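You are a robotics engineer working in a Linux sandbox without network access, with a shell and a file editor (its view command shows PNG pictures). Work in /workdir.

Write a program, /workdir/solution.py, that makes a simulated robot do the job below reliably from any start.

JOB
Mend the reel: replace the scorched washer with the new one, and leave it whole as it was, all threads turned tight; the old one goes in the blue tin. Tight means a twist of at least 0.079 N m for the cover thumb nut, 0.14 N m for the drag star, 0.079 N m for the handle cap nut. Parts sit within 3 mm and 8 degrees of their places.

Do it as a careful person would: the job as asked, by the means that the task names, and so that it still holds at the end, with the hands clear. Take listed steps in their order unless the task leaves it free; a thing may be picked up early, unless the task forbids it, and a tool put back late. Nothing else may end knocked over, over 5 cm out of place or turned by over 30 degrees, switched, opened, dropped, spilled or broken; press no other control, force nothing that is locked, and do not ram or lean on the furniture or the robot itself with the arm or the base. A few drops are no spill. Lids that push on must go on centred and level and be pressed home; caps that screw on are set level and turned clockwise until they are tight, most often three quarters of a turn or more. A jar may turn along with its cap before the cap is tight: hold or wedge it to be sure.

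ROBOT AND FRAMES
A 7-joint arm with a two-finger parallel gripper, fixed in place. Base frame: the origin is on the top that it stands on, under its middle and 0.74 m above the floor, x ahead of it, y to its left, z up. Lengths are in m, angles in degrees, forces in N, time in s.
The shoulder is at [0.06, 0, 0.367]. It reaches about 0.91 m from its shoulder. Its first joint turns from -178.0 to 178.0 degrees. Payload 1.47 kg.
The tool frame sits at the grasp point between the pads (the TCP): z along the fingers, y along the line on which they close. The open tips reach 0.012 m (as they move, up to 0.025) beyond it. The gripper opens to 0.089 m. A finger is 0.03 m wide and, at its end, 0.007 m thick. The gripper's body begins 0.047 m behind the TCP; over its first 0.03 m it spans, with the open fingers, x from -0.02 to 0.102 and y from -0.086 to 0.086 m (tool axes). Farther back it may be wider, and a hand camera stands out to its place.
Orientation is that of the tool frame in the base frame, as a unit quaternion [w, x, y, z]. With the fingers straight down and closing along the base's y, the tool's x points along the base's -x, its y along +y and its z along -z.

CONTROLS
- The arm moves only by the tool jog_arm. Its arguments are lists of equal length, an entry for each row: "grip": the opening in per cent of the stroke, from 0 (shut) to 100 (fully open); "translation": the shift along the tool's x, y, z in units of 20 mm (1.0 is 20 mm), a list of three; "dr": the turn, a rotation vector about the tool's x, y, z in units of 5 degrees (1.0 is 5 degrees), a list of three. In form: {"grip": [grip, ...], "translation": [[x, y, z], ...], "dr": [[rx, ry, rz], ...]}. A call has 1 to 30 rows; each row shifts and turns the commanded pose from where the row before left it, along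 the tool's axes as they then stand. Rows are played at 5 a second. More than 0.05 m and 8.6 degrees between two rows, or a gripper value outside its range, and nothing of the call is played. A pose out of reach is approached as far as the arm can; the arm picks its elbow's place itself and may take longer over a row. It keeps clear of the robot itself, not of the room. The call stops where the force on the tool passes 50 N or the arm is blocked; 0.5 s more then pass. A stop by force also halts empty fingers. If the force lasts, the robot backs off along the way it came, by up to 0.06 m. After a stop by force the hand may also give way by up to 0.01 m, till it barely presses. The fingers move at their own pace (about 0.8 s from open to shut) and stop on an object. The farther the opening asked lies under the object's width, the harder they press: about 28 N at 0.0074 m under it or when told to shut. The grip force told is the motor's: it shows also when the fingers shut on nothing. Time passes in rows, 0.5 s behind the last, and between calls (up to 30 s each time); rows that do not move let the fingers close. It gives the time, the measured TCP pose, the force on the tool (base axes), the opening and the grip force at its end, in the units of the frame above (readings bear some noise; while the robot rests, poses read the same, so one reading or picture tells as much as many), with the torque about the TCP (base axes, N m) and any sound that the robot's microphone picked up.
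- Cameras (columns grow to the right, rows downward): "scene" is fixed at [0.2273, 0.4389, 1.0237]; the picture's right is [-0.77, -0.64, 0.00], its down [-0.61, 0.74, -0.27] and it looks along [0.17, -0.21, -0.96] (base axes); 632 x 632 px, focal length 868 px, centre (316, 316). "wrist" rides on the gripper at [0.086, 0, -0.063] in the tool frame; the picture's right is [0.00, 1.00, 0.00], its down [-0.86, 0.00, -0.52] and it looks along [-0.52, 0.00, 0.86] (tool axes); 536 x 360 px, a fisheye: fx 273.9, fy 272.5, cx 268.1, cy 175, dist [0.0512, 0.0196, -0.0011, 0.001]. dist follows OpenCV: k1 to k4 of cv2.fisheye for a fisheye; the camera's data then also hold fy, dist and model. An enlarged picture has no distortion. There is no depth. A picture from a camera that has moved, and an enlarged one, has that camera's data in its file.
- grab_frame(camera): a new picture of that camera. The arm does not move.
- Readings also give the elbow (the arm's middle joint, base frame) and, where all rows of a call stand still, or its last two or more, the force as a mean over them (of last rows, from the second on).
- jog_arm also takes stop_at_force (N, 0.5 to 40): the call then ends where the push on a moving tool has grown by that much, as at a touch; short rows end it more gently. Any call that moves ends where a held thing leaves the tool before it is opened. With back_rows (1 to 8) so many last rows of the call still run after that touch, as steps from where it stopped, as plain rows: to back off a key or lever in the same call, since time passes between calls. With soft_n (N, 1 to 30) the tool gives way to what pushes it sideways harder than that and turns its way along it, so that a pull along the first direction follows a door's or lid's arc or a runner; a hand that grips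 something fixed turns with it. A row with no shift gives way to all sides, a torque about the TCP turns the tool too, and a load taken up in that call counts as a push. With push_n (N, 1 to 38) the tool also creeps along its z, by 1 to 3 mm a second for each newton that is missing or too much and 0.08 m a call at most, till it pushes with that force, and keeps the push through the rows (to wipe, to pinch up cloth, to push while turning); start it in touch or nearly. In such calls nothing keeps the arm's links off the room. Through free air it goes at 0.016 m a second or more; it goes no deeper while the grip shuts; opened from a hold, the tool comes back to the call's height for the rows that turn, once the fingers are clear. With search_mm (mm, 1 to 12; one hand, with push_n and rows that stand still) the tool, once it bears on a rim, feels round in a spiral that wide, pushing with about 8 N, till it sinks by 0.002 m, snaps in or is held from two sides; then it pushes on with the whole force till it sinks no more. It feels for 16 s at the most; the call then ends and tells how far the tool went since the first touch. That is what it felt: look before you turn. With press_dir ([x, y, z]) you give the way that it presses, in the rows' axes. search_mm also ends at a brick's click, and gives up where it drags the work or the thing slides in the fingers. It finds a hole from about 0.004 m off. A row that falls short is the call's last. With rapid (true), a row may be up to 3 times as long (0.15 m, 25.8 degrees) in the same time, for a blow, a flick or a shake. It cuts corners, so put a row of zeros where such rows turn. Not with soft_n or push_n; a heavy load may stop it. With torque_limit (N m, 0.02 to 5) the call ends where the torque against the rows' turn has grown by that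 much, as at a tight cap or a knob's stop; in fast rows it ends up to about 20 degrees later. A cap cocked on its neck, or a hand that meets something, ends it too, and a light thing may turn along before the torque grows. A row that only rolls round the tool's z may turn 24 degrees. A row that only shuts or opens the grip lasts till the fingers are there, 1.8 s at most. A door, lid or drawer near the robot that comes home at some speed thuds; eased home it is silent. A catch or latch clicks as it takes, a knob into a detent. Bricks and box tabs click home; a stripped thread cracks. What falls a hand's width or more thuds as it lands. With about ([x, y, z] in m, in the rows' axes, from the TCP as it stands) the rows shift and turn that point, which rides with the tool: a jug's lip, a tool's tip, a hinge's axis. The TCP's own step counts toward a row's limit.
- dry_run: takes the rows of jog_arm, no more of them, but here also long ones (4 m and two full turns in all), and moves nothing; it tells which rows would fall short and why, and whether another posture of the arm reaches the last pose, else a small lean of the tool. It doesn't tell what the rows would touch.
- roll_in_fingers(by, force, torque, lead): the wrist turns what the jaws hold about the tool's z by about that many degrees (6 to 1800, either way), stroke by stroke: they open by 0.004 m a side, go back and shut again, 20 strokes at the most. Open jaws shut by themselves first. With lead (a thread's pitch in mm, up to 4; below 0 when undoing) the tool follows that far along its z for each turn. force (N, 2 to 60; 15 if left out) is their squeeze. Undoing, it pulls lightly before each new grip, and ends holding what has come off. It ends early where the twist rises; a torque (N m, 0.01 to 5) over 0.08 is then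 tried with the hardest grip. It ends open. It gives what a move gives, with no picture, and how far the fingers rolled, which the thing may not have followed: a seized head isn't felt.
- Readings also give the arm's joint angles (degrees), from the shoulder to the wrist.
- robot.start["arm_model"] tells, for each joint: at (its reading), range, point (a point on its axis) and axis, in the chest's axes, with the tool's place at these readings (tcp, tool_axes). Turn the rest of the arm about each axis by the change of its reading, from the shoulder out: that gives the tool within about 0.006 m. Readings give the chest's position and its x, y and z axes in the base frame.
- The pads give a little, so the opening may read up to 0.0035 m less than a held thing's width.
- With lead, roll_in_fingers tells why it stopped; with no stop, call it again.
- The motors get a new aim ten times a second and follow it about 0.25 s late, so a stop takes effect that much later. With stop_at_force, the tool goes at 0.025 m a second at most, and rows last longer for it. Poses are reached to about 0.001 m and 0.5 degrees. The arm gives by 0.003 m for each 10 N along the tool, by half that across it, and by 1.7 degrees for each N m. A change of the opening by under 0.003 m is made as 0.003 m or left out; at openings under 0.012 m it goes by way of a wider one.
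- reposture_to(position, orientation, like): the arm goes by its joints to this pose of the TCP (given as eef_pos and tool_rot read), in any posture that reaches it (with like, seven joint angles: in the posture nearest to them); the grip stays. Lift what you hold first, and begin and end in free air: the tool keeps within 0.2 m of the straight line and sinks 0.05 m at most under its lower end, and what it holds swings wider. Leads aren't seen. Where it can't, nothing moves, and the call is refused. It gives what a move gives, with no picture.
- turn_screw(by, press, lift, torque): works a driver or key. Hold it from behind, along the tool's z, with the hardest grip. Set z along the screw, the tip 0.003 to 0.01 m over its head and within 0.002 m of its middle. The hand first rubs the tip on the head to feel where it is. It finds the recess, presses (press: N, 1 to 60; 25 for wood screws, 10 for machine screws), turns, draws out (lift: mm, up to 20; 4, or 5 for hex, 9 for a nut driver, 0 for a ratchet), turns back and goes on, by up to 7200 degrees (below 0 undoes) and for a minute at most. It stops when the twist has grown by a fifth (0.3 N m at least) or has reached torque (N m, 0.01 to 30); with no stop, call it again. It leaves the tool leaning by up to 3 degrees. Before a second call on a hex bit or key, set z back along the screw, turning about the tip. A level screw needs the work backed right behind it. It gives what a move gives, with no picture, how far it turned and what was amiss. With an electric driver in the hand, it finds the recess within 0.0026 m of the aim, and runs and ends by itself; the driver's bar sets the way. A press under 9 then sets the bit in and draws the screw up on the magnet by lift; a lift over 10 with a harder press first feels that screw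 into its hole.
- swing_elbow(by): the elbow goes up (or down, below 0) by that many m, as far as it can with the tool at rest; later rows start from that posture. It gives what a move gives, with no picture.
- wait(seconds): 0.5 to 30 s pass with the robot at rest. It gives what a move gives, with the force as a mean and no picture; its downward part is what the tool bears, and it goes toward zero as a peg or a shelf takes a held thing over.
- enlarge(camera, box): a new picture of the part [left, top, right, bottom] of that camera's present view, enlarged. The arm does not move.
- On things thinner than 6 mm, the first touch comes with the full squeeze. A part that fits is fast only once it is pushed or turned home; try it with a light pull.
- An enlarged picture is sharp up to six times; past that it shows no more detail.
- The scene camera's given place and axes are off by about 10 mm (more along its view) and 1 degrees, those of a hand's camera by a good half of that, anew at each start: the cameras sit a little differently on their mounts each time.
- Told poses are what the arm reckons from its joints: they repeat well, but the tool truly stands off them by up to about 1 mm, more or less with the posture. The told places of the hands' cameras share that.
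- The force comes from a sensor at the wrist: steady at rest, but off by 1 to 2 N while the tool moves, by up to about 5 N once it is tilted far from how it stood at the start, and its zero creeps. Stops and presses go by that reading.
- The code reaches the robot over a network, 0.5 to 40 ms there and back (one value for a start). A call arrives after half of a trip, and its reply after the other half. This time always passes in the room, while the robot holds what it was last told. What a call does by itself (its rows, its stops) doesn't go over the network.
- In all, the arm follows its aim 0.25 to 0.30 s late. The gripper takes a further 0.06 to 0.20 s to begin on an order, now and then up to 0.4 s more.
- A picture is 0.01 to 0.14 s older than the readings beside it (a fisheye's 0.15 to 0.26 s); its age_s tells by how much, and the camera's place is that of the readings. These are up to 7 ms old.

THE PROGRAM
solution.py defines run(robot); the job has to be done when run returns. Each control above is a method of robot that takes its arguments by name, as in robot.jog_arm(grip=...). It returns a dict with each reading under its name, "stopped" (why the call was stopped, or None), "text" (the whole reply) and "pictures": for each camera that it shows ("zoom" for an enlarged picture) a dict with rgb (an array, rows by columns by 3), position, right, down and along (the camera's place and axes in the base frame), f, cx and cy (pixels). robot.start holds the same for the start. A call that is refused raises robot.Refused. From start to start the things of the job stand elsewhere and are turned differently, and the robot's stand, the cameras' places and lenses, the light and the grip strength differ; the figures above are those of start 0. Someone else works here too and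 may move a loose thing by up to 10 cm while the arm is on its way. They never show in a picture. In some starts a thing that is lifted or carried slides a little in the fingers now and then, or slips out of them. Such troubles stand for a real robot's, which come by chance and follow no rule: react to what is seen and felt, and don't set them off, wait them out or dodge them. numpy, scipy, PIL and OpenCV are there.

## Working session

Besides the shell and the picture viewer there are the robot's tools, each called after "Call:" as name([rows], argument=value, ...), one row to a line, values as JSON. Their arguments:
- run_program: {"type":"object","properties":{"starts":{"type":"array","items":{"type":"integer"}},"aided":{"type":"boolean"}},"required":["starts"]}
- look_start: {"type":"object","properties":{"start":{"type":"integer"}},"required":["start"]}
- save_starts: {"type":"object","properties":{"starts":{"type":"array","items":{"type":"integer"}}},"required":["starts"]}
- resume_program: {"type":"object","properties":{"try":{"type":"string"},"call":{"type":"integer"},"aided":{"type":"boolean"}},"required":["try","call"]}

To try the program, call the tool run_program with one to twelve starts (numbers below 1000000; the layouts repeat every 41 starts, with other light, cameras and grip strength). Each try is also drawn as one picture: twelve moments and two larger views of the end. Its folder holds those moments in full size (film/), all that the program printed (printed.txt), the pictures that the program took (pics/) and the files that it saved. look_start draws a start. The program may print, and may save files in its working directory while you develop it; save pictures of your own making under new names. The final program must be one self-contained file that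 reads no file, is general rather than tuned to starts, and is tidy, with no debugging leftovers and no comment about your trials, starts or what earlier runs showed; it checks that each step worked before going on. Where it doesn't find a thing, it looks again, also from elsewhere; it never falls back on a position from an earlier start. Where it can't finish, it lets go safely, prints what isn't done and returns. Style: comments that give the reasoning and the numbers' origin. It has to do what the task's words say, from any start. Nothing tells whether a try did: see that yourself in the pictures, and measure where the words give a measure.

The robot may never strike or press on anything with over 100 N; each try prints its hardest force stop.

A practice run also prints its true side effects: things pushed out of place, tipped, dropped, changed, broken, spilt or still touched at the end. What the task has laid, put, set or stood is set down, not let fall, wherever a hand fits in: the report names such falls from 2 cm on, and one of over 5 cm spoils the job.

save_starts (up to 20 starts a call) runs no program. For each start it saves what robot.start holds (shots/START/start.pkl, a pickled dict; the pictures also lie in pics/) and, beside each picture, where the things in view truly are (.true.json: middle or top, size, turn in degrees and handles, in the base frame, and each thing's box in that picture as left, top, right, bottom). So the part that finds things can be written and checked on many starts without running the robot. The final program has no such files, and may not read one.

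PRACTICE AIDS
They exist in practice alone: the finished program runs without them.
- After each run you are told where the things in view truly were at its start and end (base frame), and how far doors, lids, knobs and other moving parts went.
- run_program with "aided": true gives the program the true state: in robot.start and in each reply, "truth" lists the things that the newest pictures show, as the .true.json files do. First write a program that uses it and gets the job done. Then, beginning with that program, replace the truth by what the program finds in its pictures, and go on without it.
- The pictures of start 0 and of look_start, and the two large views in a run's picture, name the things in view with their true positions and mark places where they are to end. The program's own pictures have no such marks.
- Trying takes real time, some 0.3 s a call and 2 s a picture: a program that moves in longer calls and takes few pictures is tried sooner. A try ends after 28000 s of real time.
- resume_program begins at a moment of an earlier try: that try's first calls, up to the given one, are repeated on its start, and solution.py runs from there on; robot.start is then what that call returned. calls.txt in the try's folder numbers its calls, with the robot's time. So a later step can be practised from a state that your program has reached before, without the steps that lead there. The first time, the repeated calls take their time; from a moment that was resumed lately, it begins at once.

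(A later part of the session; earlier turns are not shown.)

```bash
cd /workdir && cat dev/parts/60_hold*
```

```text
    # -- holding ---------------------------------------------------------------------------------

    def grip_point(self, part, pose, yaw):
        # The cap nut is held 4 mm towards the camera, so that the fingers miss the counterweight.
        pos = pose[:3] - about_z(yaw)[:, 0] * (0.004 if part is self.cap else 0)
        return pos + [0, 0, part.tips + tip_reach(part.span)]

    def between_fingers(self, thing, pose):
        """Looks from where the hand is. Returns how far the thing is from pose, in the hand's axes."""
        middle, radius = self.extent(thing.shape, pose)
        view = self.zoom(middle, radius + 0.008)
        hand, half = np.r_[self.arm.measured()[0], self.arm.yaw], 500 * self.arm.width
        fingers = Shape()
        for side in (-1, 1):
            fingers.block([(x, side * y) for x in (-15, 15) for y in (half, half + 12)], -1000 * tip_reach(self.arm.width), 40)
        others = fingers.at(hand).blocks
        _, found = search(view, thing.shape, pose, 0.006, 0.0003, range(-6, 7, 2) if thing.period else (0,), others)[0]
        free = (0, 1, 3) if thing.period else (0, 1)
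        found, fit = refine([view], thing.shape, found, free, 0.0006, others)
        tilted, fit2 = refine([view], thing.shape, np.r_[found, 0, 0], (*free, 2, 4), 0.0006, others)
        off = np.r_[about_z(-hand[3]) @ (found - pose)[:3], wrap(found[3] - pose[3]), tilted[4]]
        note(f"  between {_:.2f} {fit:.2f} {off * [1e3, 1e3, 1e3, 1, 1]} | {fit2:.2f} {about_z(-hand[3]) @ (tilted[:3] - pose[:3]) * 1e3}")
        return off if fit > 0.3 else np.full(5, np.inf)

    def grasp(self, part, pose, yaw):
        arm, pos = self.arm, self.grip_point(part, pose, yaw)
        # Of the handle, only the counterweight (22 mm) comes near the fingers.
        above = pos[2] - part.tips + 0.006 + (0.022 if part is self.handle else part.shape.points[:, 2].max())
        self.travel(np.r_[pos[:2], above], yaw, part.wide)
        part.astray = part not in self.mounted
        if part.astray and np.hypot(*self.between_fingers(part, pose)[:2]) > 0.003:
            raise Trouble(f"the {part.name} is no longer where it was")
        # The force reading wavers while the arm moves, so only a second stop counts.
        if all(self.feel_to(pos[2], 3, 0.003) and arm.pos[2] > pos[2] + 0.0015 for _ in range(2)):
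            raise Trouble(f"the fingers met something beside the {part.name}")
        self.must(arm.move(opening=0))
        show(self, "grasp")
        if abs(arm.width - part.span) > 0.0025:
            arm.move(opening=part.wide)
            raise Trouble(f"the fingers did not close on the {part.name}")
        # The jaws centre it sideways, and square it if it isn't round.
        self.held, part.pose, part.astray = part, None, False
        self.hold = relative(np.r_[arm.measured()[0], yaw], pose) * [1, 0, 1, 1]
        if part is not self.cover:
            self.hold[3] = 180 * round(self.hold[3] / 180) if part is self.handle else 180

    def release(self):
        part, self.held = self.held, None
        self.must(self.arm.move(opening=self.arm.width + 0.009 if part.astray else part.wide))
        self.must(self.arm.move(dz=0.02, step=0.005))

    def tcp_for(self, pose, yaw):
        """Where the TCP has to be for the held part's foot to be at pose."""
        pos = pose[:3] - about_z(yaw) @ self.hold[:3]
        return pose[:3] - self.arm.axes(pos, yaw) @ (self.hold[:3] * [1, -1, -1])

    def foot(self):
        return self.arm.measured()[0][2] + self.hold[2]

    def pick_up(self, part, usual):
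        """Takes a loose part, with the hand as near the usual yaw as the things round it allow."""
        self.locate(part)
        step = {self.star: 60, self.handle: 180}.get(part, 15)
        first = usual + (wrap(part.pose[3] - usual, step) if part.period else 0)
        yaws = [yaw for yaw in first + np.arange(-360, 361, step) if abs(yaw - self.facing) <= 150]
        hand = hand_skin(part.span, part.wide)
        for margin in (0.008, 0.004):
            terrain = self.terrain(margin, part)
            for yaw in sorted(yaws, key=lambda yaw: abs(yaw - usual)):
                pos = self.grip_point(part, part.pose, yaw)
                if terrain.lowest(pos[None], hand @ about_z(yaw).T)[0] < pos[2] and self.arm.reaches(pos, yaw):
                    self.grasp(part, part.pose, yaw)
                    return
        self.recover(part, cramped=True)
        raise Trouble(f"the {part.name} had to be moved to make room for the fingers")

    # -- laying down -----------------------------------------------------------------------------

    def free_place(self, part, hold, turn, opening, margin, kept=()):
        """Where the TCP has to be for a part to rest on the board, with room for it and for the hand.

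        turn is the hand's yaw, pitch and roll. Returns None if there is no such place in easy reach."""
        rot = attitude(np.r_[0, 0, 0, turn])
        load = skin(part.bulk.at(hold).blocks) @ rot.T
        cloud = np.r_[hand_skin(part.span, opening) @ rot.T, load]
        middle, height = (load.min(0) + load.max(0))[:2] / 2, BOARD - cloud[:, 2].min()
        outline = (load[ConvexHull(load[:, :2]).vertices, :2] - middle) @ about_z(self.board[3])[:2, :2]
        grid = np.array(list(product(np.arange(*BOARD_X, 0.006), np.arange(*BOARD_Y, 0.006))))
        grid = grid[on_board(grid[:, None] + outline, 0.011 + margin).all(1)]
        spots = grid @ about_z(self.board[3])[:2, :2].T + self.board[:2]
        spots = spots[(radius_of(spots) > NEAR + 0.005) & (radius_of(spots) < FAR - 0.03)]
        spots = spots[self.terrain(margin, more=[*self.blocked, *kept]).lowest(spots - middle, cloud) < height + 0.0002]
        if not len(spots):
            return None
        # Best are near places, reached without crossing the reel, from which a shift by 0.1 m
        # doesn't take a part out of reach.
        way, reach = spots - within(self.reel, part.post)[:2], radius_of(spots)
        cost = np.linalg.norm(way, axis=1) - unit(way) @ (about_z(self.reel[3]) @ part.post[:3])[:2] \
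            + np.abs(reach - np.clip(reach, NEAR + 0.02, FAR - 0.1))
        return np.r_[spots[np.argmin(cost)] - middle, height]

    def kept_free(self):
        """Blocks on the room that is kept free: round the cleats, round the new washer, and for the cover."""
        kept = Shape().block(disc(90), 0, 34).at(self.board).blocks
        kept += [] if self.new.pose is None else Shape().block(disc(36), -12, -2).at(self.new.pose).blocks
        if self.cover in self.mounted:
            place = self.free_place(self.cover, mm(0, 0, -50), [self.facing], self.cover.wide, 0.009, kept)
            kept += [] if place is None else Shape().block(disc(58), 0, 10).at(np.r_[place[:2], BOARD, 0]).blocks
        return kept

    def set_down(self, pose, yaw):
        """Lowers the held part till it bears, and lets go; False if it met something too early."""
        pos = self.tcp_for(pose, yaw)
        self.travel(pos + [0, 0, 0.04], yaw)
        self.feel_to(pos[2] + 0.008, 3, 0.005)
        for _ in range(4):
            touched = self.feel_to(pos[2] - 0.004, 2)
            show(self, f"set {touched} {(self.foot() - pose[2]) * 1e3:.1f}")
            if self.foot() < pose[2] + 0.002:
                break
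        # A part that has slid in the fingers hangs lower, but by less than the 12 mm that they hold.
        if self.foot() > pose[2] + 0.012:
            return False
        self.held.pose = pose
        self.release()
        return True

    def lay_down(self):
        """Lays the held part on the board, turned as it sits on the reel if the wrist can do that."""
        part = self.held
        usual = self.facing + np.clip(wrap(180 - self.hold[3]), -120, 120) if part.period == 360 else self.arm.yaw
        kept = self.kept_free()
        for yaw, kept in [(usual, kept)] * 2 + [(usual, []), (self.facing, []), (self.facing + 90, [])]:
            place = self.free_place(part, self.hold, [yaw], part.wide, 0.009, kept)
            if place is not None:
                pose = np.r_[within(np.r_[place, yaw], self.hold)[:2], BOARD, yaw + self.hold[3]]
                note(f"place {part.name} {relative(self.board, pose)}")
                if self.set_down(pose, yaw):
                    return
                self.blocked += Shape().block(disc(40), 0, 40).at(pose).blocks
        raise Trouble(f"the {part.name} could not be laid down")

    # -- threads ---------------------------------------------------------------------------------

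    def sweep(self, part):
        """The yaws between which the hand works a thread, and the angle from flat to flat.

        The camera stays off the leaflet's side; at the cap nut the fingers stay off the counterweight."""
        low, high = (-36, 36) if part is self.cap else (-60, 120)
        return self.facing + low, self.facing + high, 60 if part is self.star else 36

    def arc(self, axis, end, opening, lead=0.0, pace=23.0):
        """Goals that turn the hand about an upright axis, rising by lead for each turn to the left."""
        start, z = self.arm.yaw, self.arm.pos[2]
        yaws = np.linspace(start, end, max(1, int(np.ceil(abs(end - start) / pace))) + 1)[1:]
        return [(np.r_[self.tcp_for(axis, yaw)[:2], z + lead * (yaw - start) / 360], yaw, opening) for yaw in yaws]

    def regrip(self, axis, yaw):
        part, back = self.held, self.arc(axis, yaw, self.held.wide)
        stopped = self.arm.follow([(self.arm.pos, self.arm.yaw, part.wide), *back, (back[-1][0], yaw, 0)])
        self.must(stopped)

    def comes_free(self, slack):
        """Pulls lightly, a mm at a time: the reel would tilt at about 4 N."""
        arm, start = self.arm, self.arm.pos.copy()
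        for rise in (0.001, 0.002, 0.003, 0.004, 0.005):
            self.must(arm.follow([(start + [0, 0, rise], arm.yaw, arm.opening)] * 3))
            note(f"  pull {rise} {slack - arm.force[2]:.1f}")
            if slack - arm.force[2] > 2.0:
                self.must(arm.move(start))
                return False
        return True

    def unscrew(self, part, pose):
        """Turns the part left, stroke by stroke, till it is off its thread and hangs in the fingers."""
        arm = self.arm
        start, end, _ = self.sweep(part)
        for _ in range(int(12 * 360 / (end - start))):
            if self.held:
                self.regrip(pose, start + shift)
            else:
                shift = wrap(pose[3] - start, part.period) if part.period else 0
                self.settle()
                slack = arm.force
                self.grasp(part, pose, start + shift)
                if part.rise > THREAD - 1.5 * PITCH and self.comes_free(slack[2]):
                    return
            # Once it is loose it turns freely; if it binds, more than 0.1 N m would take the reel along.
            loose = part.rise > 3 * PITCH
            binds = self.feel(self.arc(pose, end + shift, 0, PITCH, 23 if part.rise > 0.0004 else 12),
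                              torque_limit=0.1 if loose else 0.6)
            part.rise += PITCH * (arm.yaw - start - shift) / 360
            show(self, f"undo {part.rise * 1e3:.1f} {binds}")
            if not binds and part.rise > THREAD - 0.6 * PITCH and self.comes_free(slack[2]):
                return
            # A tight thread turns the reel along at first, and the hand then drags it sideways.
            if binds or np.hypot(*(arm.force - slack)[:2]) > 4.5 and part.rise < THREAD - PITCH:
                self.release()
                pose = self.seen_on_reel(part)
        raise Trouble(f"the {part.name} does not come off")

    def screw_on(self, part, seat):
        """Starts the thread, runs the part down and turns it tight."""
        arm = self.arm
        end, start, flat = self.sweep(part)
        slack = arm.force[2]
        self.feel_down(seat, seat[2] + THREAD + 0.0015)
        for _ in range(3):
            self.must(arm.move(dz=-0.001))
            turned = 0
            while turned < 140:
                if arm.yaw < start - 1:
                    self.regrip(seat, start)
                self.feel(self.arc(seat, end, 0, PITCH, 12), torque_limit=part.tight)
                turned += start - end
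            show(self, "started")
            if not self.comes_free(slack):
                break
            self.must(arm.follow(self.arc(seat, start, 0)))
            self.feel_down(seat, seat[2] + THREAD + 0.0015)
        else:
            raise Trouble(f"the thread of the {part.name} does not take")
        self.mounted.append(part)
        seated = False
        while turned < 9 * 360:
            self.regrip(seat, arm.yaw + flat * np.floor((start - arm.yaw + 1) / flat))
            before = arm.yaw
            # A stop comes a quarter of a second late, so the last turn before the seat is slow.
            goals = self.arc(seat, end, 0, PITCH, 3 if seated else 23 if turned < 4.9 * 360 else 6)[:30]
            # If the fingers slip before that twist, a quarter less is still over what is asked.
            stopped = self.feel(goals, torque_limit=part.tight * (1 if turned < 7 * 360 else 0.75))
            turned += before - arm.yaw
            show(self, f"do {turned / 360:.2f} {stopped}")
            # It is tight once the twist is met again at once, from a fresh grip.
            if seated and stopped and before - arm.yaw < 15:
                return
            seated = stopped
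        raise Trouble(f"the {part.name} does not get tight")

    # -- taking apart ----------------------------------------------------------------------------

    def seen_on_reel(self, part):
        pose = self.on_reel(part)
        if pose is None:
            raise Trouble(f"the {part.name} is not on its post")
        return pose

    def lift_off(self):
        """Draws the held part off its post; if it jams, it is left there."""
        part = self.held
        clear = max(part.post[2] + 0.007 - self.hold[2], self.arm.pos[2])
        jammed = all(self.feel_to(clear, 4, 0.003) for _ in range(4))
        show(self, f"lifted {jammed}")
        if part in self.mounted:
            self.mounted.remove(part)
        if jammed:
            self.mounted.append(part)
            self.must(self.arm.move(dz=-0.002))
            self.release()
            raise Trouble(f"the {part.name} jams on its post")

    def take_off(self, part):
        pose = self.seen_on_reel(part)
        if part.tight:
            self.unscrew(part, pose)
        else:
            self.grasp(part, pose, self.facing + (wrap(pose[3] + 180 - self.facing) if part.period else 0))
        self.lift_off()

    def remove(self, part):
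        if part in self.mounted:
            self.take_off(part)
            self.lay_down()
        self.locate(part)

    def in_tin(self):
        """True if the old washer lies inside the tin, whose floor is 96 by 76 mm."""
        self.locate(self.tin)
        pose, fit, _ = self.pinpoint(WASHER, self.tin.pose + [0, 0, TIN_FLOOR, 0], reach=0.032)
        if fit > 0.4 and (np.abs(relative(self.tin.pose, pose)[:2]) < [0.034, 0.024]).all():
            self.old.pose = pose
            return True
        return False

    def place_in_tin(self):
        """Where on the tin's floor to lay the washer, and the hand's yaw for it.

        The middle is best. But the robot's base plate may be in the hand's way, and a tin that
        juts out over the board's edge must be loaded on the side that is borne."""
        straight = self.facing + wrap(self.tin.pose[3] - self.facing, 180)
        # The open fingers need 33 mm to either side, the washer 18 mm.
        options = [(straight, x, 0) for x in (0, -10, 10, -20, 20)]
        options += [(straight + turn, x, y) for turn in (90, -90) for x in (0, -10, 10) for y in (0, -12, 12)
                    if abs(straight + turn - self.facing) < 135]
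        for margin, self.arm.near in ((0.01, NEAR), (0.01, NEAR + 0.06), (-1, NEAR), (-1, NEAR + 0.06)):
            for yaw, x, y in options:
                floor = within(self.tin.pose, mm(x, y, 1000 * TIN_FLOOR))
                if on_board(relative(self.board, floor), margin) and self.arm.reaches(self.tcp_for(floor, yaw), yaw):
                    return floor, yaw
        raise Trouble("the tin is out of reach")

    def discard(self, part):
        if part not in self.mounted and self.in_tin():
            return
        self.locate(self.tin)
        if part in self.mounted:
            self.take_off(part)
        else:
            self.pick_up(part, self.facing)
        for _ in range(3):
            floor, yaw = self.place_in_tin()
            note(f"tin place {relative(self.tin.pose, floor)} {yaw - self.facing:.0f} {self.arm.near}")
            self.travel(self.tcp_for(floor, yaw) + [0, 0, 0.045], yaw)
            if np.hypot(*self.between_fingers(self.tin, self.tin.pose)[:2]) < 0.004 and self.set_down(floor, yaw):
                break
            self.locate(self.tin)
        self.arm.near = NEAR
        if self.held or not self.in_tin():
            raise Trouble(f"the {part.name} did not get into the tin")

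    # -- putting together ------------------------------------------------------------------------

    def seat_of(self, part):
        """Where a part's foot has to go, from the reel as a whole and a close look at its post's tip."""
        if not self.see_reel():
            raise Trouble("the reel is not as it should be")
        post, seat = within(self.reel, part.post), within(self.reel, part.seat)
        tip, fit, _ = self.pinpoint(TIP, post, reach=0.002)
        return seat + (tip - post) * (0.7 if fit > 0.4 and np.linalg.norm(tip - post) < 0.0015 else 0)

    def held_offset(self):
        """How far the held part is seen to be from where the arm's readings put it, in the hand's axes.

        Those are off by up to 1 mm, differently at each yaw, and a nut finds its stud only from 0.7 mm."""
        off = self.between_fingers(self.held, within(np.r_[self.arm.measured()[0], self.arm.yaw], self.hold))
        if (np.abs(off) > [0.0028, 0.0028, 1, 3, 6]).any():
            raise Trouble(f"the {self.held.name} has slid in the fingers")
        return off[:4]

    def aim_at(self, seat, yaw, off):
        """The TCP's place and the yaw that put the held part, seen with that offset, on seat."""
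        yaw -= off[3] if self.held.period == 360 else 0
        return self.tcp_for(seat, yaw) - about_z(yaw) @ off[:3], yaw

    def feel_down(self, seat, depth):
        """Lowers the held part on its post till it bears below depth.

        Where it catches, it is first aimed anew by a look at it, then nudged about."""
        arm, part = self.arm, self.held
        nudges = [(0.001 * np.cos(a), 0.001 * np.sin(a), 0) for a in np.radians([0, 180, 90, 270, 45, 225, 135, 315])]
        if part.period == 360:
            # A degree moves the cover's holes by 0.8 mm; the handle's square needs more.
            nudges[2:2] = [(0, 0, turn * (1 if part is self.cover else 2.5)) for turn in (1, -1, 2, -2)]
        left = None
        for attempt in range(30):
            before = self.foot()
            self.feel_to(part.seat[2] - self.hold[2] - 0.003, 2.5 if part.tight else 4 if attempt else 3,
                         0.0005 if before < depth + 0.008 else 0.001)
            show(self, "down")
            if self.foot() < depth:
                return
            if before - self.foot() > 0.003 or not attempt:
                left = None      # it may have been a false stop: first go on straight
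                continue
            if left is None:
                aim, yaw = self.aim_at(seat, seat[3] - self.hold[3] if part.period == 360 else arm.yaw, self.held_offset())
                yaw, left = arm.yaw + wrap(yaw - arm.yaw), [(0, 0, 0), *nudges]
            if not left:
                break
            x, y, turn = left.pop(0)
            self.must(arm.move(dz=0.0015))
            self.must(arm.move(np.r_[aim[:2] + [x, y], arm.pos[2]], yaw + turn))
        raise Trouble(f"the {part.name} catches on its post")

    def seated(self, part):
        """Within half the 3 mm and 8 degrees allowed; the star's height is seen less surely."""
        pose = self.on_reel(part)
        return pose is not None and part.rise < (0.0025 if part is self.star else 0.0015) \
            and (part.period != 360 or abs(wrap(pose[3] - self.reel[3])) < 4)

    def install(self, part):
        if part in self.mounted:
            if not part.tight and self.seated(part):
                return
            self.remove(part)
        seat = self.seat_of(part)
        yaw = self.sweep(part)[1] if part.tight else self.facing
        self.pick_up(part, yaw)
        if part.period == 360:
            yaw += wrap(seat[3] - self.hold[3] - yaw)
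            if abs(yaw - self.facing) > 45:
                raise Trouble(f"the {part.name} has to be laid down the right way round first")
        off = self.held_offset()
        self.must(self.arm.move(dz=0.012, step=0.004))
        self.travel(*self.aim_at(np.r_[seat[:2], part.post[2] + 0.003], yaw, off))
        show(self, "over")
        if part.tight:
            self.screw_on(part, seat)
        else:
            # The cover's lip may catch 2 mm early; let go there, it centres itself.
            self.feel_down(seat, seat[2] + (0.0028 if part is self.cover else 0.0015))
            self.mounted.append(part)
        part.rise = 0.0
        self.release()
        if not self.seated(part):
            raise Trouble(f"the {part.name} is not down on its seat")
```

```bash
cd /workdir && cat dev/parts/65_fallen* dev/parts/68* dev/parts/70*
```

```text
    # -- parts that have fallen --------------------------------------------------------------------

    def outward(self, spot):
        """The camera's turns for looking at a spot, first those from which the reel hides it least."""
        x, y, _, _ = relative(self.reel, np.r_[spot[:3], 0])
        away = np.degrees(np.arctan2(-y, -x)) if np.hypot(x, y) > 0.01 else 0
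        return sorted(range(-150, 151, 50), key=lambda turn: abs(wrap(turn - away)))

    def examine(self, part, spot):
        """How a part lies near that spot on the ground, from three close looks; None if it isn't there."""
        body, middle = part.body, spot + [0, 0, 0.01]
        reach, cell = 0.013 + 0.15 * body.radius, max(0.0004, body.radius / 60)
        views = [self.look(middle, body.radius + reach, max(0.13, 3 * body.radius), slant, turn)
                 for turn, slant in zip(self.outward(spot), (None, 28, 28))]
        others = [corners for corners in self.obstacles(part) if np.linalg.norm(corners.mean(0) - spot) < 0.15]
        lies = body.lies + np.r_[spot, 0, 0, 0]
        scores, places = zip(*(search_lies(view, body.shape, lies, middle, reach, cell) for view in views))
        best, found = 0, None
        for index in np.argsort(-sum(scores))[:10]:
            shift = meeting(np.array([view.eye for view in views]), np.array(places)[:, index]) - middle
            pose = lies[index] + np.r_[shift, 0, 0, 0]
            for width in (0.002, 0.001):
                pose, _ = refine(views, body.shape, pose, range(6), width, others)
            # The arm's small errors differ from look to look, so each is judged by itself.
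            fit = np.mean([refine([view], body.shape, pose, (0, 1), 0.0006, others)[1] for view in views])
            # Of the lies that fit, the one that explains the most edges is the true one.
            put = body.shape.at(pose)
            worth = (fit - 0.3) * sum(put.seen(view, others).sum() for view in views)
            note(f"    lie {sum(scores)[index] / 3:.2f} {fit:.2f} {worth:.0f} tilt {tilt_of(pose):.0f} z {put.points[:, 2].min() * 1e3:.0f}")
            if fit > 0.42 and worth > best and put.points[:, 2].min() > self.ground(pose[:4]) - 0.02:
                best, found = worth, pose
        if found is not None and not body.period:
            x, y, _ = attitude(found)[:, 2]
            found[3:] = np.degrees(np.arctan2(x, -y)), 0, tilt_of(found)
        return found

    def comb(self, part):
        """Searches the reel's top, the board and the table, square by square from where a part was lost."""
        body, last = part.body, relative(self.board, part.pose[:4])[:2]
        squares = sorted(product(range(-4, 5), range(-3, 3)), key=lambda square: np.linalg.norm(0.09 * np.array(square) - last))
        top = 0.106 if self.cover in self.mounted else 0.084
        self.searches += 1
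        for x, y in squares[:26]:
            middle = within(self.board, mm(90 * x, 90 * y, 0))[:3]
            if radius_of(middle) > FAR + 0.06:
                continue
            corners = np.array(list(product((x - 0.6, x + 0.6), (y - 0.6, y + 0.6)))) * 0.09
            heights = set(np.where(on_board(corners, 0), BOARD, 0)) if x or y else {top}
            radius = 0.065 + 0.8 * body.radius
            view = self.look(middle + [0, 0, max(heights)], radius, 2.6 * radius, turn=self.outward(middle)[self.searches % 3])
            fingers = [corners @ about_z(self.arm.yaw).T + self.arm.pos for corners in hand_blocks(*[self.arm.width] * 2)[:4]]
            view.ignore([corners for corners in self.obstacles(part) if corners[:, 2].max() > max(heights) + 0.003] + fingers)
            guesses = []
            for z in heights:
                lies = body.lies + np.r_[middle[:2], z, 0, 0, 0]
                scores, places = search_lies(view, body.shape, lies, middle + [0, 0, z + 0.01], 0.055, max(0.0007, body.radius / 40))
                guesses += [(score, place - [0, 0, 0.01]) for score, place in zip(scores, places)]
            tried = []
            for score, spot in sorted(guesses, key=lambda guess: -guess[0]):
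                if score > 0.2 and len(tried) < 2 and all(np.linalg.norm(spot[:2] - other) > body.radius for other in tried):
                    tried.append(spot[:2])
                    note(f"  comb {part.name} {x},{y} {score:.2f} {relative(self.board, np.r_[spot, 0])[:3] * 1e3}")
                    pose = self.examine(part, spot)
                    if pose is not None:
                        return pose
        raise Trouble(f"the {part.name} was not found")

    @staticmethod
    def best_release(body, corners, span, slant, pad):
        """The hand's pitch for letting go of a part that would be upright at the pitch slant.

        corners are the part's, from its grip; pad is where that lies in the hand. Returns a cost too.
        A finger's corner may reach the board first, and the part then falls the rest."""
        pitch = np.arange(PITCHES[0], PITCHES[1] + 1, 2)
        tilt = np.abs(wrap(pitch - slant, 360 / body.ends))

        def under(points, angle):
            return (np.outer(np.cos(np.radians(angle)), points[:, 2]) - np.outer(np.sin(np.radians(angle)), points[:, 0])).min(1)

        hand = np.concatenate(hand_blocks(span, span + 0.008))
        fall = np.maximum(0, under(pad[None], pitch) + under(corners, pitch - slant) - under(hand, pitch))
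        rests = np.abs(tilt[:, None] - np.abs(body.rests)).min(1) < 8
        cost = np.where(tilt <= body.rights, 25 * tilt / body.rights, np.where(rests, 100 + tilt, np.inf)) \
            + np.where(fall < 0.011, 2500 * fall, np.inf) + 0.05 * np.abs(pitch)
        return cost.min(), pitch[np.argmin(cost)]

    @staticmethod
    def grips_on(body, pose):
        """Ways to close the jaws on a part: the point between them, the width there, the hand's axes,
        and for a proper grip the hand's yaw and pitch in the part's axes.

        If there is no room for a proper grip, any lump of the part will do to bring it into the open."""
        rot = attitude(pose)
        for grip in body.grips:
            for turn in product(grip.yaws, range(-180, 180, 5)):
                yield pose[:3] + rot @ grip.middle / 1000, grip.span / 1000, rot @ attitude([0, 0, 0, *turn]), turn
        for corners, turn in product(body.shape.at(pose).blocks, product(range(0, 360, 10), range(-45, 31, 15))):
            axes = attitude([0, 0, 0, *turn])
            span = round(np.ptp(corners @ axes[:, 1]), 3)
            if span < 0.04:
                yield (corners.min(0) + corners.max(0)) / 2, span, axes, None

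    def ways_to_take(self, part, pose):
        """Hand poses for taking a part as it lies, best first, with the width and the pitch for letting go.

        The hand pitches about the line between its pads, and that turns the part upright."""
        body, ways = part.body, []
        terrains = [(self.terrain(margin, part), cost) for margin, cost in ((0.007, 0), (0.003, 12), (0.001, 35))]
        for middle, span, axes, turn in self.grips_on(body, pose):
            if axes[2, 2] < 0.45:
                continue
            yaw, pitch, roll = Rotation.from_matrix(axes).as_euler("ZYX", degrees=True)
            aside = wrap(yaw - self.facing)
            if not PITCHES[0] < pitch < PITCHES[1] or abs(roll) > 46 or abs(aside) > 150:
                continue
            # The part may be up to 11 mm aside on the pads, and 1 to 8 mm up from their tips.
            pads = np.array(list(product((-11, -8, -4, 0, 4, 8, 11), [0], (1, 2.5, 5, 8)))) / 1000
            bites = np.minimum(0.015 - np.abs(pads[:, 0]), pads[:, 2])
            pads[:, 2] -= tip_reach(span)
            spots, cloud = middle - pads @ axes.T, hand_skin(span, span + 0.008) @ axes.T
            costs = np.min([np.where(terrain.lowest(spots, cloud) < spots[:, 2] - 0.0006, cost, np.inf)
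                            for terrain, cost in terrains], axis=0)
            costs += 5000 * np.maximum(0, 0.005 - bites) + 0.3 * abs(roll) + 0.1 * abs(pitch) + 0.02 * abs(aside)
            for spot, pad, cost in zip(spots, pads, costs):
                if cost < np.inf:
                    more, release = 300 + 2000 * span, pitch
                    if turn:
                        corners = (body.corners - (middle - pose[:3]) @ attitude(pose)) @ about_z(turn[0])
                        more, release = self.best_release(body, corners, span, turn[1], pad)
                    ways.append((cost + more, np.r_[spot, self.facing + aside, pitch, roll], span, release))
        # Each attitude is offered once, and only if the hand misses the rest of the part.
        own, offered = body.shape.at(pose).blocks, set()
        for cost, hand, span, release in sorted(ways, key=lambda way: way[0]):
            if cost < np.inf and tuple(hand[3:]) not in offered and len(offered) < 100:
                cloud = hand_skin(span, span + 0.008) @ attitude(hand).T + hand[:3]
                cloud = cloud[np.linalg.norm(cloud - pose[:3], axis=1) < 2 * body.radius]
                if all((depth_in(corners, cloud) < 0.0012).all() for corners in own):
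                    offered.add(tuple(hand[3:]))
                    note(f"  way {cost:.0f} {np.r_[hand[3] - self.facing, hand[4:]]} span {span} release {release:.0f}")
                    yield hand, span, release

    def fetch(self, part, pose):
        """Takes a part as it lies and lifts it; returns the pitch at which to let it go."""
        arm = self.arm
        for hand, span, release in self.ways_to_take(part, pose):
            if arm.reaches(hand[:3], hand[3], hand[4:]):
                break
        else:
            raise Trouble(f"the {part.name} lies where the hand can't get at it")
        # The hand comes down in the plane of its pads.
        closing = attitude(hand)[:, 1]
        up = unit(np.array([0, 0, 1]) - closing[2] * closing)
        start = hand[:3] + up * (0.012 + 1.2 * min(part.body.radius, 0.025))
        self.travel(np.r_[start[:2], max(start[2] + 0.04, self.clear_height([start], [hand[3]], span + 0.008))], hand[3], span + 0.008)
        self.tilt_to(hand[4:])
        for goal, step in ((start, 0.005), (hand[:3], 0.002)):
            if all(self.feel([(goal, arm.yaw, arm.opening)], step=step, stop_at_force=3)
                   and arm.pos[2] > goal[2] + 0.002 for _ in range(2)):
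                raise Trouble(f"the fingers met something beside the {part.name}")
        self.must(arm.move(opening=0))
        show(self, "fetch")
        if not max(0.004, span - 0.01) < arm.width < span + 0.003:
            arm.move(opening=span + 0.008)
            raise Trouble(f"the fingers did not close on the {part.name}")
        turn = Rotation.from_matrix(attitude(hand).T @ attitude(pose)).as_euler("ZYX", degrees=True)
        self.held, self.hold, part.pose = part, np.r_[(pose[:3] - arm.pos) @ attitude(hand), turn], None
        if all(self.feel([(start, arm.yaw, 0)], step=0.003, stop_at_force=4) for _ in range(4)):
            raise Trouble(f"the {part.name} is stuck")
        self.tilt_to((0, 0))
        return release

    def stand_up(self, pitch):
        """Sets the held part down in the open, with the hand at that pitch. Returns the spot."""
        arm, part, kept = self.arm, self.held, self.kept_free()
        yaws = sorted(self.facing + np.arange(-150, 151, 30), key=lambda yaw: abs(yaw - arm.yaw))
        for (margin, kept), yaw in product(((0.025, kept), (0.025, []), (0.01, [])), yaws):
            place = self.free_place(part, self.hold, [yaw, pitch], arm.width + 0.009, margin, kept)
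            if place is not None and arm.reaches(place, yaw, (pitch, 0)):
                break
        else:
            raise Trouble(f"there is no room to stand the {part.name} up")
        note(f"  stand {margin} {yaw - self.facing:.0f} {pitch} {relative(self.board, np.r_[place, 0])[:3] * 1e3}")
        self.travel(np.r_[place[:2], max(place[2] + 0.04, self.clear_height([place], [yaw], 0))], yaw)
        self.tilt_to((pitch, 0))
        self.feel_to(place[2] + 0.006, 3, 0.005)
        for _ in range(3):
            if not self.feel_to(place[2] - 0.003, 2) or arm.pos[2] < place[2] + 0.002:
                break
        show(self, f"stood {(arm.pos[2] - place[2]) * 1e3:.1f}")
        spot = place + attitude([0, 0, 0, yaw, pitch]) @ (self.hold[:3] + attitude(self.hold) @ part.body.middle)
        part.pose = np.r_[spot[:2], BOARD, 0]
        self.release()
        self.free_hand()
        # Tilting leaves the arm in an odd posture.
        self.hover(self.reel[:2])

    def recover(self, part, cramped=False):
        """Finds a part that has fallen or was moved, and leaves it upright on the board."""
        part.astray = True
        if np.linalg.norm(part.pose[:2] - self.reel[:2]) < 0.1 and part.pose[2] > part.seat[2]:
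            last, part.pose = part.pose, None
            self.mounted.append(part)
            if self.on_reel(part) is not None:
                part.astray = False
                raise Trouble(f"the {part.name} fell back on its post")
            self.mounted.remove(part)
            part.pose = last
        for _ in range(6):
            self.free_hand()
            self.must(self.arm.move(opening=Arm.STROKE))
            pose = self.examine(part, part.pose[:3]) if part.pose[2] == BOARD else None
            pose = self.comb(part) if pose is None else pose
            middle = pose[:3] + attitude(pose) @ part.body.middle
            part.pose, tilt = np.r_[middle[:2], BOARD, 0], abs(wrap(tilt_of(pose), 360 / part.body.ends))
            found(self, part, pose)
            if tilt < 5 and abs(middle[2] - part.body.middle[2] - BOARD) < 0.0025 and not cramped:
                upright = np.r_[(pose[:3] if part.period else middle)[:2], BOARD, pose[3]]
                part.pose, part.astray = self.seek(part, upright, 0.01, (BOARD,)) if part is self.cover else upright, False
                return
            self.leaflet = max(self.leaflet, relative(self.board, part.pose)[1] + 0.02)
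            self.stand_up(self.fetch(part, pose))
            cramped = False
        raise Trouble(f"the {part.name} could not be set upright")
    # -- the whole -------------------------------------------------------------------------------

    def let_down(self):
        """Lowers the held part where it is till it bears, and lets go."""
        self.held.astray = True
        for _ in range(3):
            self.feel_to(0, 2.5, 0.005)
        self.held.pose = np.r_[self.arm.pos, 0]
        self.release()

    def free_hand(self):
        """Leaves a held part on its thread, or else lays it on the board, and rises clear."""
        arm = self.arm
        arm.near = NEAR
        if self.held in self.mounted:
            self.release()
        elif self.held and self.held.astray:
            self.let_down()
        elif self.held:
            if np.linalg.norm(arm.pos[:2] - self.reel[:2]) < 0.05:
                self.lift_off()
            self.lay_down()
        # If the arm is folded too tightly to rise, the hand leans further out.
        for arm.near in (NEAR, NEAR + 0.04, NEAR + 0.08):
            if not arm.move(np.r_[arm.pos[:2], max(arm.pos[2], 0.25)], step=0.015):
                break
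        arm.near = NEAR
        if any(arm.tilt):
            self.tilt_to((0, 0))

    def persist(self, step, *parts):
        """Each step starts from whatever state it finds, so after a trouble it is simply done again."""
        for attempt in range(10):
            try:
                if attempt:
                    self.free_hand()
                step(*parts)
                return
            except (Trouble, self.robot.Refused) as trouble:
                print(f"{trouble}")
                troubled(self, trouble)
        raise Trouble("too many tries")

    def steps(self):
        return [("find the reel", self.find_reel), ("find the new washer and the tin", self.survey_board),
                *((f"take off the {part.name}", self.remove, part) for part in self.stack[::-1]),
                ("put the scorched washer in the tin", self.discard, self.old),
                *((f"put on the {part.name}", self.install, part) for part in (self.new, *self.stack)),
                ("make sure that the scorched washer is in the tin", self.discard, self.old)]
def run(robot):
    job = Job(robot)
    steps = job.steps()
    while steps:
        try:
            job.persist(*steps[0][1:])
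        except Trouble:
            break
        steps.pop(0)
    try:
        job.persist(job.free_hand)
    except Trouble:
        job.arm.move(opening=job.held.wide if job.held else None)
    print("Not done: " + "; ".join(step[0] for step in steps) if steps else "The reel is mended.")
```

```bash
cd /workdir && for f in dev/debug.py dev/r1.py dev/r3.py dev/r5.py dev/r6.py dev/lib.py dev/off.py dev/t2.py; do echo "#### $f"; cut -c1-260 $f; done
```

```text
#### dev/debug.py
np.set_printoptions(precision=3, suppress=True, linewidth=200)
import pickle, base64, traceback
def note(text):
    with open('log.txt','a') as f: f.write(text+'\n')
def guarded(f):
    def run(robot):
        try: f(robot)
        except Exception as e: note(traceback.format_exc()); print('FAILED',repr(e)[:200])
    return run
_calls=[0]
def show(job,tag=''):
    a=job.arm; r=a.now; p,R=a.measured(); T=about_z(-job.reel[3]); d=T@(p-job.reel[:3])*1e3; F=T@a.force; e=T@(p-a.pos)*1e3
    skip=('t','eef_pos','tool_rot','ft_force','wrist_torque','width','finger_force','joint angles','elbow','chest position','chest axes',"joints allow a turn about the tool's z of",'mean force')
    extra=[l for l in r['text'].split('\n') if l.split(':')[0] not in skip and 'asked' not in l]
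    foot=f" foot={job.foot()*1e3:.1f}" if job.held else f" tip={(p[2]-tip_reach(a.width))*1e3:.1f}"
    note(f"  {tag} c={_calls[0]} t={r['t']:.0f} p=({d[0]:.1f},{d[1]:.1f}){foot} e=({e[0]:.1f},{e[1]:.1f},{e[2]:.1f}) yaw={wrap(yaw_of(R)-job.facing):.1f} w={a.width*1e3:.1f} F=({F[0]:.1f},{F[1]:.1f},{F[2]:.1f}) Tz={a.twist} "+' | '.join(extra)[:90])
_oc=Arm.call
def _call(self,name,**k):
    _calls[0]+=1; r=_oc(self,name,**k)
    if 'thud' in r['text'] or 'crack' in r['text']: note(f"!! sound c={_calls[0]} "+[l for l in r['text'].split('\n') if 'thud' in l or 'crack' in l][0])
    return r
Arm.call=_call
def dropped(job,part):
    show(job,f"!! DROP {part.name} at {relative(job.board,part.pose)}"); save(job,f'drop{_calls[0]}')
def troubled(job,t):
    if job.reel is not None: show(job,f"!! TROUBLE {t}")
    else: note(f"!! TROUBLE {t}")
    save(job,f'c{_calls[0]}')
def save(job,tag):
    d=dict(job.__dict__); d.pop('robot'); a=d.pop('arm'); d['_arm']={k:v for k,v in a.__dict__.items() if k not in('robot','now')}; d['_calls']=_calls[0]
    d.pop('lens'); parts=job.things
    class P(pickle.Pickler):
        def persistent_id(s,o):
            if isinstance(o,Thing): return ('part',parts.index(o))
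    d['_parts']=[{k:v for k,v in p.__dict__.items() if k in('pose','rise','astray')} for p in parts]
    for k in [k for k in d if k.startswith('view')]: d.pop(k)
    with open(f'state_{tag}.pkl','wb') as f: P(f).dump(d)
    note(f'[saved {tag} at call {_calls[0]}]')
def restore(robot,blob):
    import io
    job=Job.__new__(Job); job.robot=robot; job.arm=Arm(robot)
    st=dict(robot.start); pic=robot.grab_frame(camera='wrist')['pictures']['wrist']; st['pictures']={'wrist':pic}
    class Fake: start=st
    f=Job(Fake); parts=f.things; job.__dict__.update({k:v for k,v in f.__dict__.items() if k not in('robot','arm')})
    class U(pickle.Unpickler):
        def persistent_load(s,i): return parts[i[1]]
    d=U(io.BytesIO(base64.b64decode(blob))).load()
    job.arm.__dict__.update(d.pop('_arm')); _calls[0]=d.pop('_calls')+1
    for p,v in zip(parts,d.pop('_parts')): p.__dict__.update(v)
    job.__dict__.update(d); return job
def do_steps(job,first=0,last=99):
    for i,(name,*step) in list(enumerate(job.steps()))[first:last]:
        job._step=i; note(f"== {i} {name}"); job.persist(*step); job._step=i+1; save(job,f's{i+1}')
    job.free_hand(); note('DONE')
def found(job,part,pose):
    m=pose[:3]+attitude(pose)@part.body.middle
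    note(f"FOUND {part.name} c={_calls[0]} {relative(job.board,np.r_[m,0])[:3]*1e3} tilt {tilt_of(pose):.0f} base {m}")
    if not any(job.arm.tilt): save(job,f'f{_calls[0]}')
#### dev/r1.py
@guarded
def run(robot):
    do_steps(Job(robot))
#### dev/r3.py
@guarded
def run(robot):
    job=restore(robot,STATE); job.free_hand(); do_steps(job,job._step)
#### dev/r5.py
# harness: lets each part go on its way from the reel, to see how fallen parts come to rest
import json
def truth_of(rep,job):
    out=[]
    for t in rep.get('truth',[]) if isinstance(rep.get('truth'),list) else rep.get('truth',{}).get('things',[]):
        if 'centre' in t: out.append(t)
    return out
@guarded
def run(robot):
    job=Job(robot); arm=job.arm; job.persist(job.find_reel); job.persist(job.survey_board)
    rng=np.random.default_rng(int(abs(job.mount[0])*1e7))
    for part in job.stack[::-1]+[job.old]:
        job.take_off(part)
        yaw=arm.yaw; pose=job.free_place(part,job.hold,yaw); pos=job.tcp_for(pose,yaw)
        z=job.clear_height(np.linspace(arm.pos,pos,60),np.full(60,yaw),0)
        if arm.pos[2]<z-0.001: arm.move(np.r_[arm.pos[:2],z])
        start=arm.pos.copy(); end=np.r_[pos[:2],arm.pos[2]]; n=int(np.ceil(np.linalg.norm(end-start)/0.03))
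        k=int(rng.choice([0,1,1,2,2,3,4])); k=min(k,n)
        goals=[(start,yaw,0 if k else part.span+0.012)]*1+[(start+(end-start)*(i+1)/n,yaw,0 if i+1<k else part.span+0.012) for i in range(n)]
        arm.follow(goals); job.held=None
        guess=np.r_[(start+(end-start)*k/n)[:2],0.06,yaw+job.hold[3]]
        time.sleep(1.5); arm.move(dz=0.05)
        seen={}; calls=[]
        for turn,slant,h,r in ((0,25,0.3,0.15),(75,22,0.3,0.15),(-60,22,0.3,0.15),(120,25,0.3,0.15)):
            job.look(np.r_[guess[:2],0.06],r,h,slant,turn); calls.append(_calls[0])
            for t in truth_of(arm.now,job): seen.setdefault((t['name'],tuple(np.round(t['centre'][:2],2))),t)
        nm={'handle':'reel handle','sleeve':'drag sleeve','cover':'reel side cover'}.get(part.name,part.name)
        c=[t for t in seen.values() if t['name']==nm]
        others=[within(job.reel,p.seat) if p in job.mounted else p.pose for p in job.nuts if p is not part]
        if part in job.nuts: c=[t for t in c if all(np.linalg.norm(np.array(t['centre'][:2])-o[:2])>0.006 for o in others)]
        rec=dict(part=part.name,k=k,n=n,calls=calls,reel=job.reel.tolist(),board=job.board.tolist(),mount=job.mount.tolist(),guess=guess.tolist(),truth=c[:1],
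                 mounted=[job.things.index(p) for p in job.mounted],poses=[None if p.pose is None else p.pose.tolist() for p in job.things],index=job.things.index(part))
        open('falls.jsonl','a').write(json.dumps(rec)+'\n')
        if not c: note(f"FALL {part.name} k={k}/{n} not seen"); part.pose=guess+[1,1,0,0]; continue
        t=c[0]; rel=relative(job.reel,np.r_[t['centre'],t['yaw']])
        note(f"FALL {part.name} k={k}/{n} at {np.round(rel*[1e3,1e3,1e3,1])} tilt {t['tilt']} z {t['foot_top_z']}")
        part.pose=np.r_[t['centre'][:2],t['foot_top_z'][0],t['yaw']]
        if t['foot_top_z'][1]>0.07:
            if np.linalg.norm(rel[:2]-part.post[:2])<0.02 and t['tilt']<8 and k==0:
                part.pose=None; job.mounted.append(part); job.take_off(part); job.lay_down()
            else: return
#### dev/r6.py

REC={'reel': [0.4513883094233711, 0.3430427005047207, 0.0, -126.55022336389834], 'board': [0.45028706139077584, 0.3430645071303733, 0.0, -135.27138353870208], 'mount': [-0.001411684034886841, 0.0018831434230698056, 0.0007876846464472104, 0.0003459049970179091,
FALLEN=[(9, [0.446, 0.237, 0.028]), (8, [0.321, 0.381, 0.031]), (7, [0.357, 0.213, 0.025]), (6, [0.376, 0.373, 0.026]), (5, [0.457, 0.388, 0.113])]

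def rebuilt(robot,rec):
    st=dict(robot.start); st['pictures']={'wrist':robot.grab_frame(camera='wrist')['pictures']['wrist']}
    class Fake: start=st
    job=Job(Fake); job.robot=robot; job.arm.robot=robot
    job.reel,job.board,job.mount=(np.array(rec[k]) for k in('reel','board','mount'))
    job.mounted=[job.things[i] for i in rec['mounted']]
    for t,p in zip(job.things,rec['poses']): t.pose=None if p is None else np.array(p)
    job.arm.yaw=job.facing+wrap(job.arm.yaw-job.facing); return job
@guarded
def run(robot):
    job=rebuilt(robot,REC); job.arm.move(opening=0.088)
    for i,c in FALLEN:
        part=job.things[i]; r={'handle':0.065,'drag star':0.04}.get(part.name,0.02)
        for turn,slant in ((0,10),(-70,35),(30,35),(130,35)):
            job.look(np.array(c),r,max(0.125,2.5*r),slant,turn); note(f"{part.name} {c} {turn} {slant}")
#### dev/lib.py
import glob, json, os, sys, time
note=print
sys.path.insert(0,'/workdir/tmp'); import mk; exec(compile(mk.source(),'src','exec'))
np.set_printoptions(precision=3, suppress=True, linewidth=200)
sys.path.insert(0,'/workdir/tmp'); from mont import mont
def load(f):
    if not f.endswith('.png'): f=glob.glob(f+'*.png')[0]
    d=json.load(open(f[:-4]+'.json')); d={k:(np.array(v) if isinstance(v,list) else v) for k,v in d.items()}
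    d['rgb']=cv2.imread(f)[...,::-1].copy(); d['file']=f; return d
def mnt(t,r): return np.r_[np.array(t)/1000,np.radians(r)]
CAL={13:mnt((-11.63,1.2,-7.4),(0.184,-0.087,-0.393)),15:mnt((-2.5,3.9,-10.8),(0.07,-0.07,-0.14)),8:mnt((-1.78,2.4,1.0),(0.15,0,0.65))}
def draw(view,puts,others=(),scale=1,label=None):
    im=np.ascontiguousarray(view.picture['rgb'][...,::-1]); im=cv2.resize(im,None,fx=scale,fy=scale,interpolation=cv2.INTER_CUBIC)
    for put in (puts if isinstance(puts,list) else [puts]):
        s=put.seen(view,others)
        for u in view.pixels(put.points[s]): cv2.circle(im,tuple(int(x) for x in ((u+.5)*scale-.5)*16),12,(0,0,255),-1,cv2.LINE_AA,4)
    if label: cv2.putText(im,label,(4,16),0,0.5,(0,255,255),1)
    return im
def rzmap(views,centres,rs,zs):
    """mean radial edge strength of a ring for each r,z"""
    a=np.linspace(0,2*np.pi,90,endpoint=False); out=np.zeros((len(zs),len(rs)))
    for v,c in zip(views,centres):
        for i,z in enumerate(zs):
            P=np.stack([c[0]+rs[None]*np.cos(a)[:,None],c[1]+rs[None]*np.sin(a)[:,None],np.full((90,len(rs)),z)],-1)
            g=np.linalg.norm(np.gradient(v.sample(P),axis=1),axis=2)/((rs[1]-rs[0])/v.grain(np.r_[c[:2],z]))
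            out[i]+=(np.sqrt(g)*v.shows(P)).mean(0)/len(views)
    return out
def peaks(m,rs,zs,n=5):
    from scipy.ndimage import maximum_filter
    k=np.argwhere((m==maximum_filter(m,size=(9,5)))); k=sorted(k,key=lambda t:-m[tuple(t)])[:n]
    return [(round(rs[j]*1e3,2),round(zs[i]*1e3,1),round(m[i,j],2)) for i,j in k]
#### dev/off.py
# offline job from a saved state
exec(open('/workdir/dev/lib.py').read())
import pickle, io
show=dropped=troubled=found=lambda *a:None
class FakeRobot:
    start=pickle.load(open('/workdir/shots/8/start.pkl','rb'))
    def dry_run(s,**k): return {}
def job_from(f=None,rec=None):
    job=Job(FakeRobot()); parts=job.things
    if f:
        class U(pickle.Unpickler):
            def persistent_load(s,i): return parts[i[1]]
        d=U(open(f,'rb')).load(); a=d.pop('_arm'); a.pop('pitch',None); job.arm.__dict__.update(a); d.pop('_calls')
        for p,v in zip(parts,d.pop('_parts')): p.__dict__.update(v)
        job.__dict__.update(d)
    else:
        job.reel,job.board,job.mount=(np.array(rec[k]) for k in('reel','board','mount'))
        job.mounted=[job.things[i] for i in rec['mounted']]
        for t,p in zip(job.things,rec['poses']): t.pose=None if p is None else np.array(p)
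    return job
#### dev/t2.py
exec(open('/workdir/dev/off.py').read())
exec(open('/workdir/dev/r6.py').read().split('def rebuilt')[0])
files=sorted(glob.glob('runs/030_start8/pics/*zoom.png'))[-20:]
for k,vs in ((3,[12,14,15]),(4,[16,17,19]),(2,[8,9,10]),(0,[0,1,3]),(1,[4,5,6])):
    job=job_from(rec=REC); part=job.things[FALLEN[k][0]]; it=iter(vs)
    for t in job.things:
        if t.pose is not None and t is not job.new and t is not job.tin: t.pose[2]=BOARD if t.pose[2]<.05 else .106
    job.look=lambda *a,**kw: View(load(files[next(it)]),job.mount)
    c=np.array(FALLEN[k][1]); t0=time.time(); print('==',part.name)
    pose=job.examine(part,np.r_[c[:2]+.003,.106 if c[2]>.1 else BOARD]); print(pose,time.time()-t0); t0=time.time()
    g=job.ways_to_take(part,pose)
    for _ in range(3): next(g,None)
    print(time.time()-t0)
```

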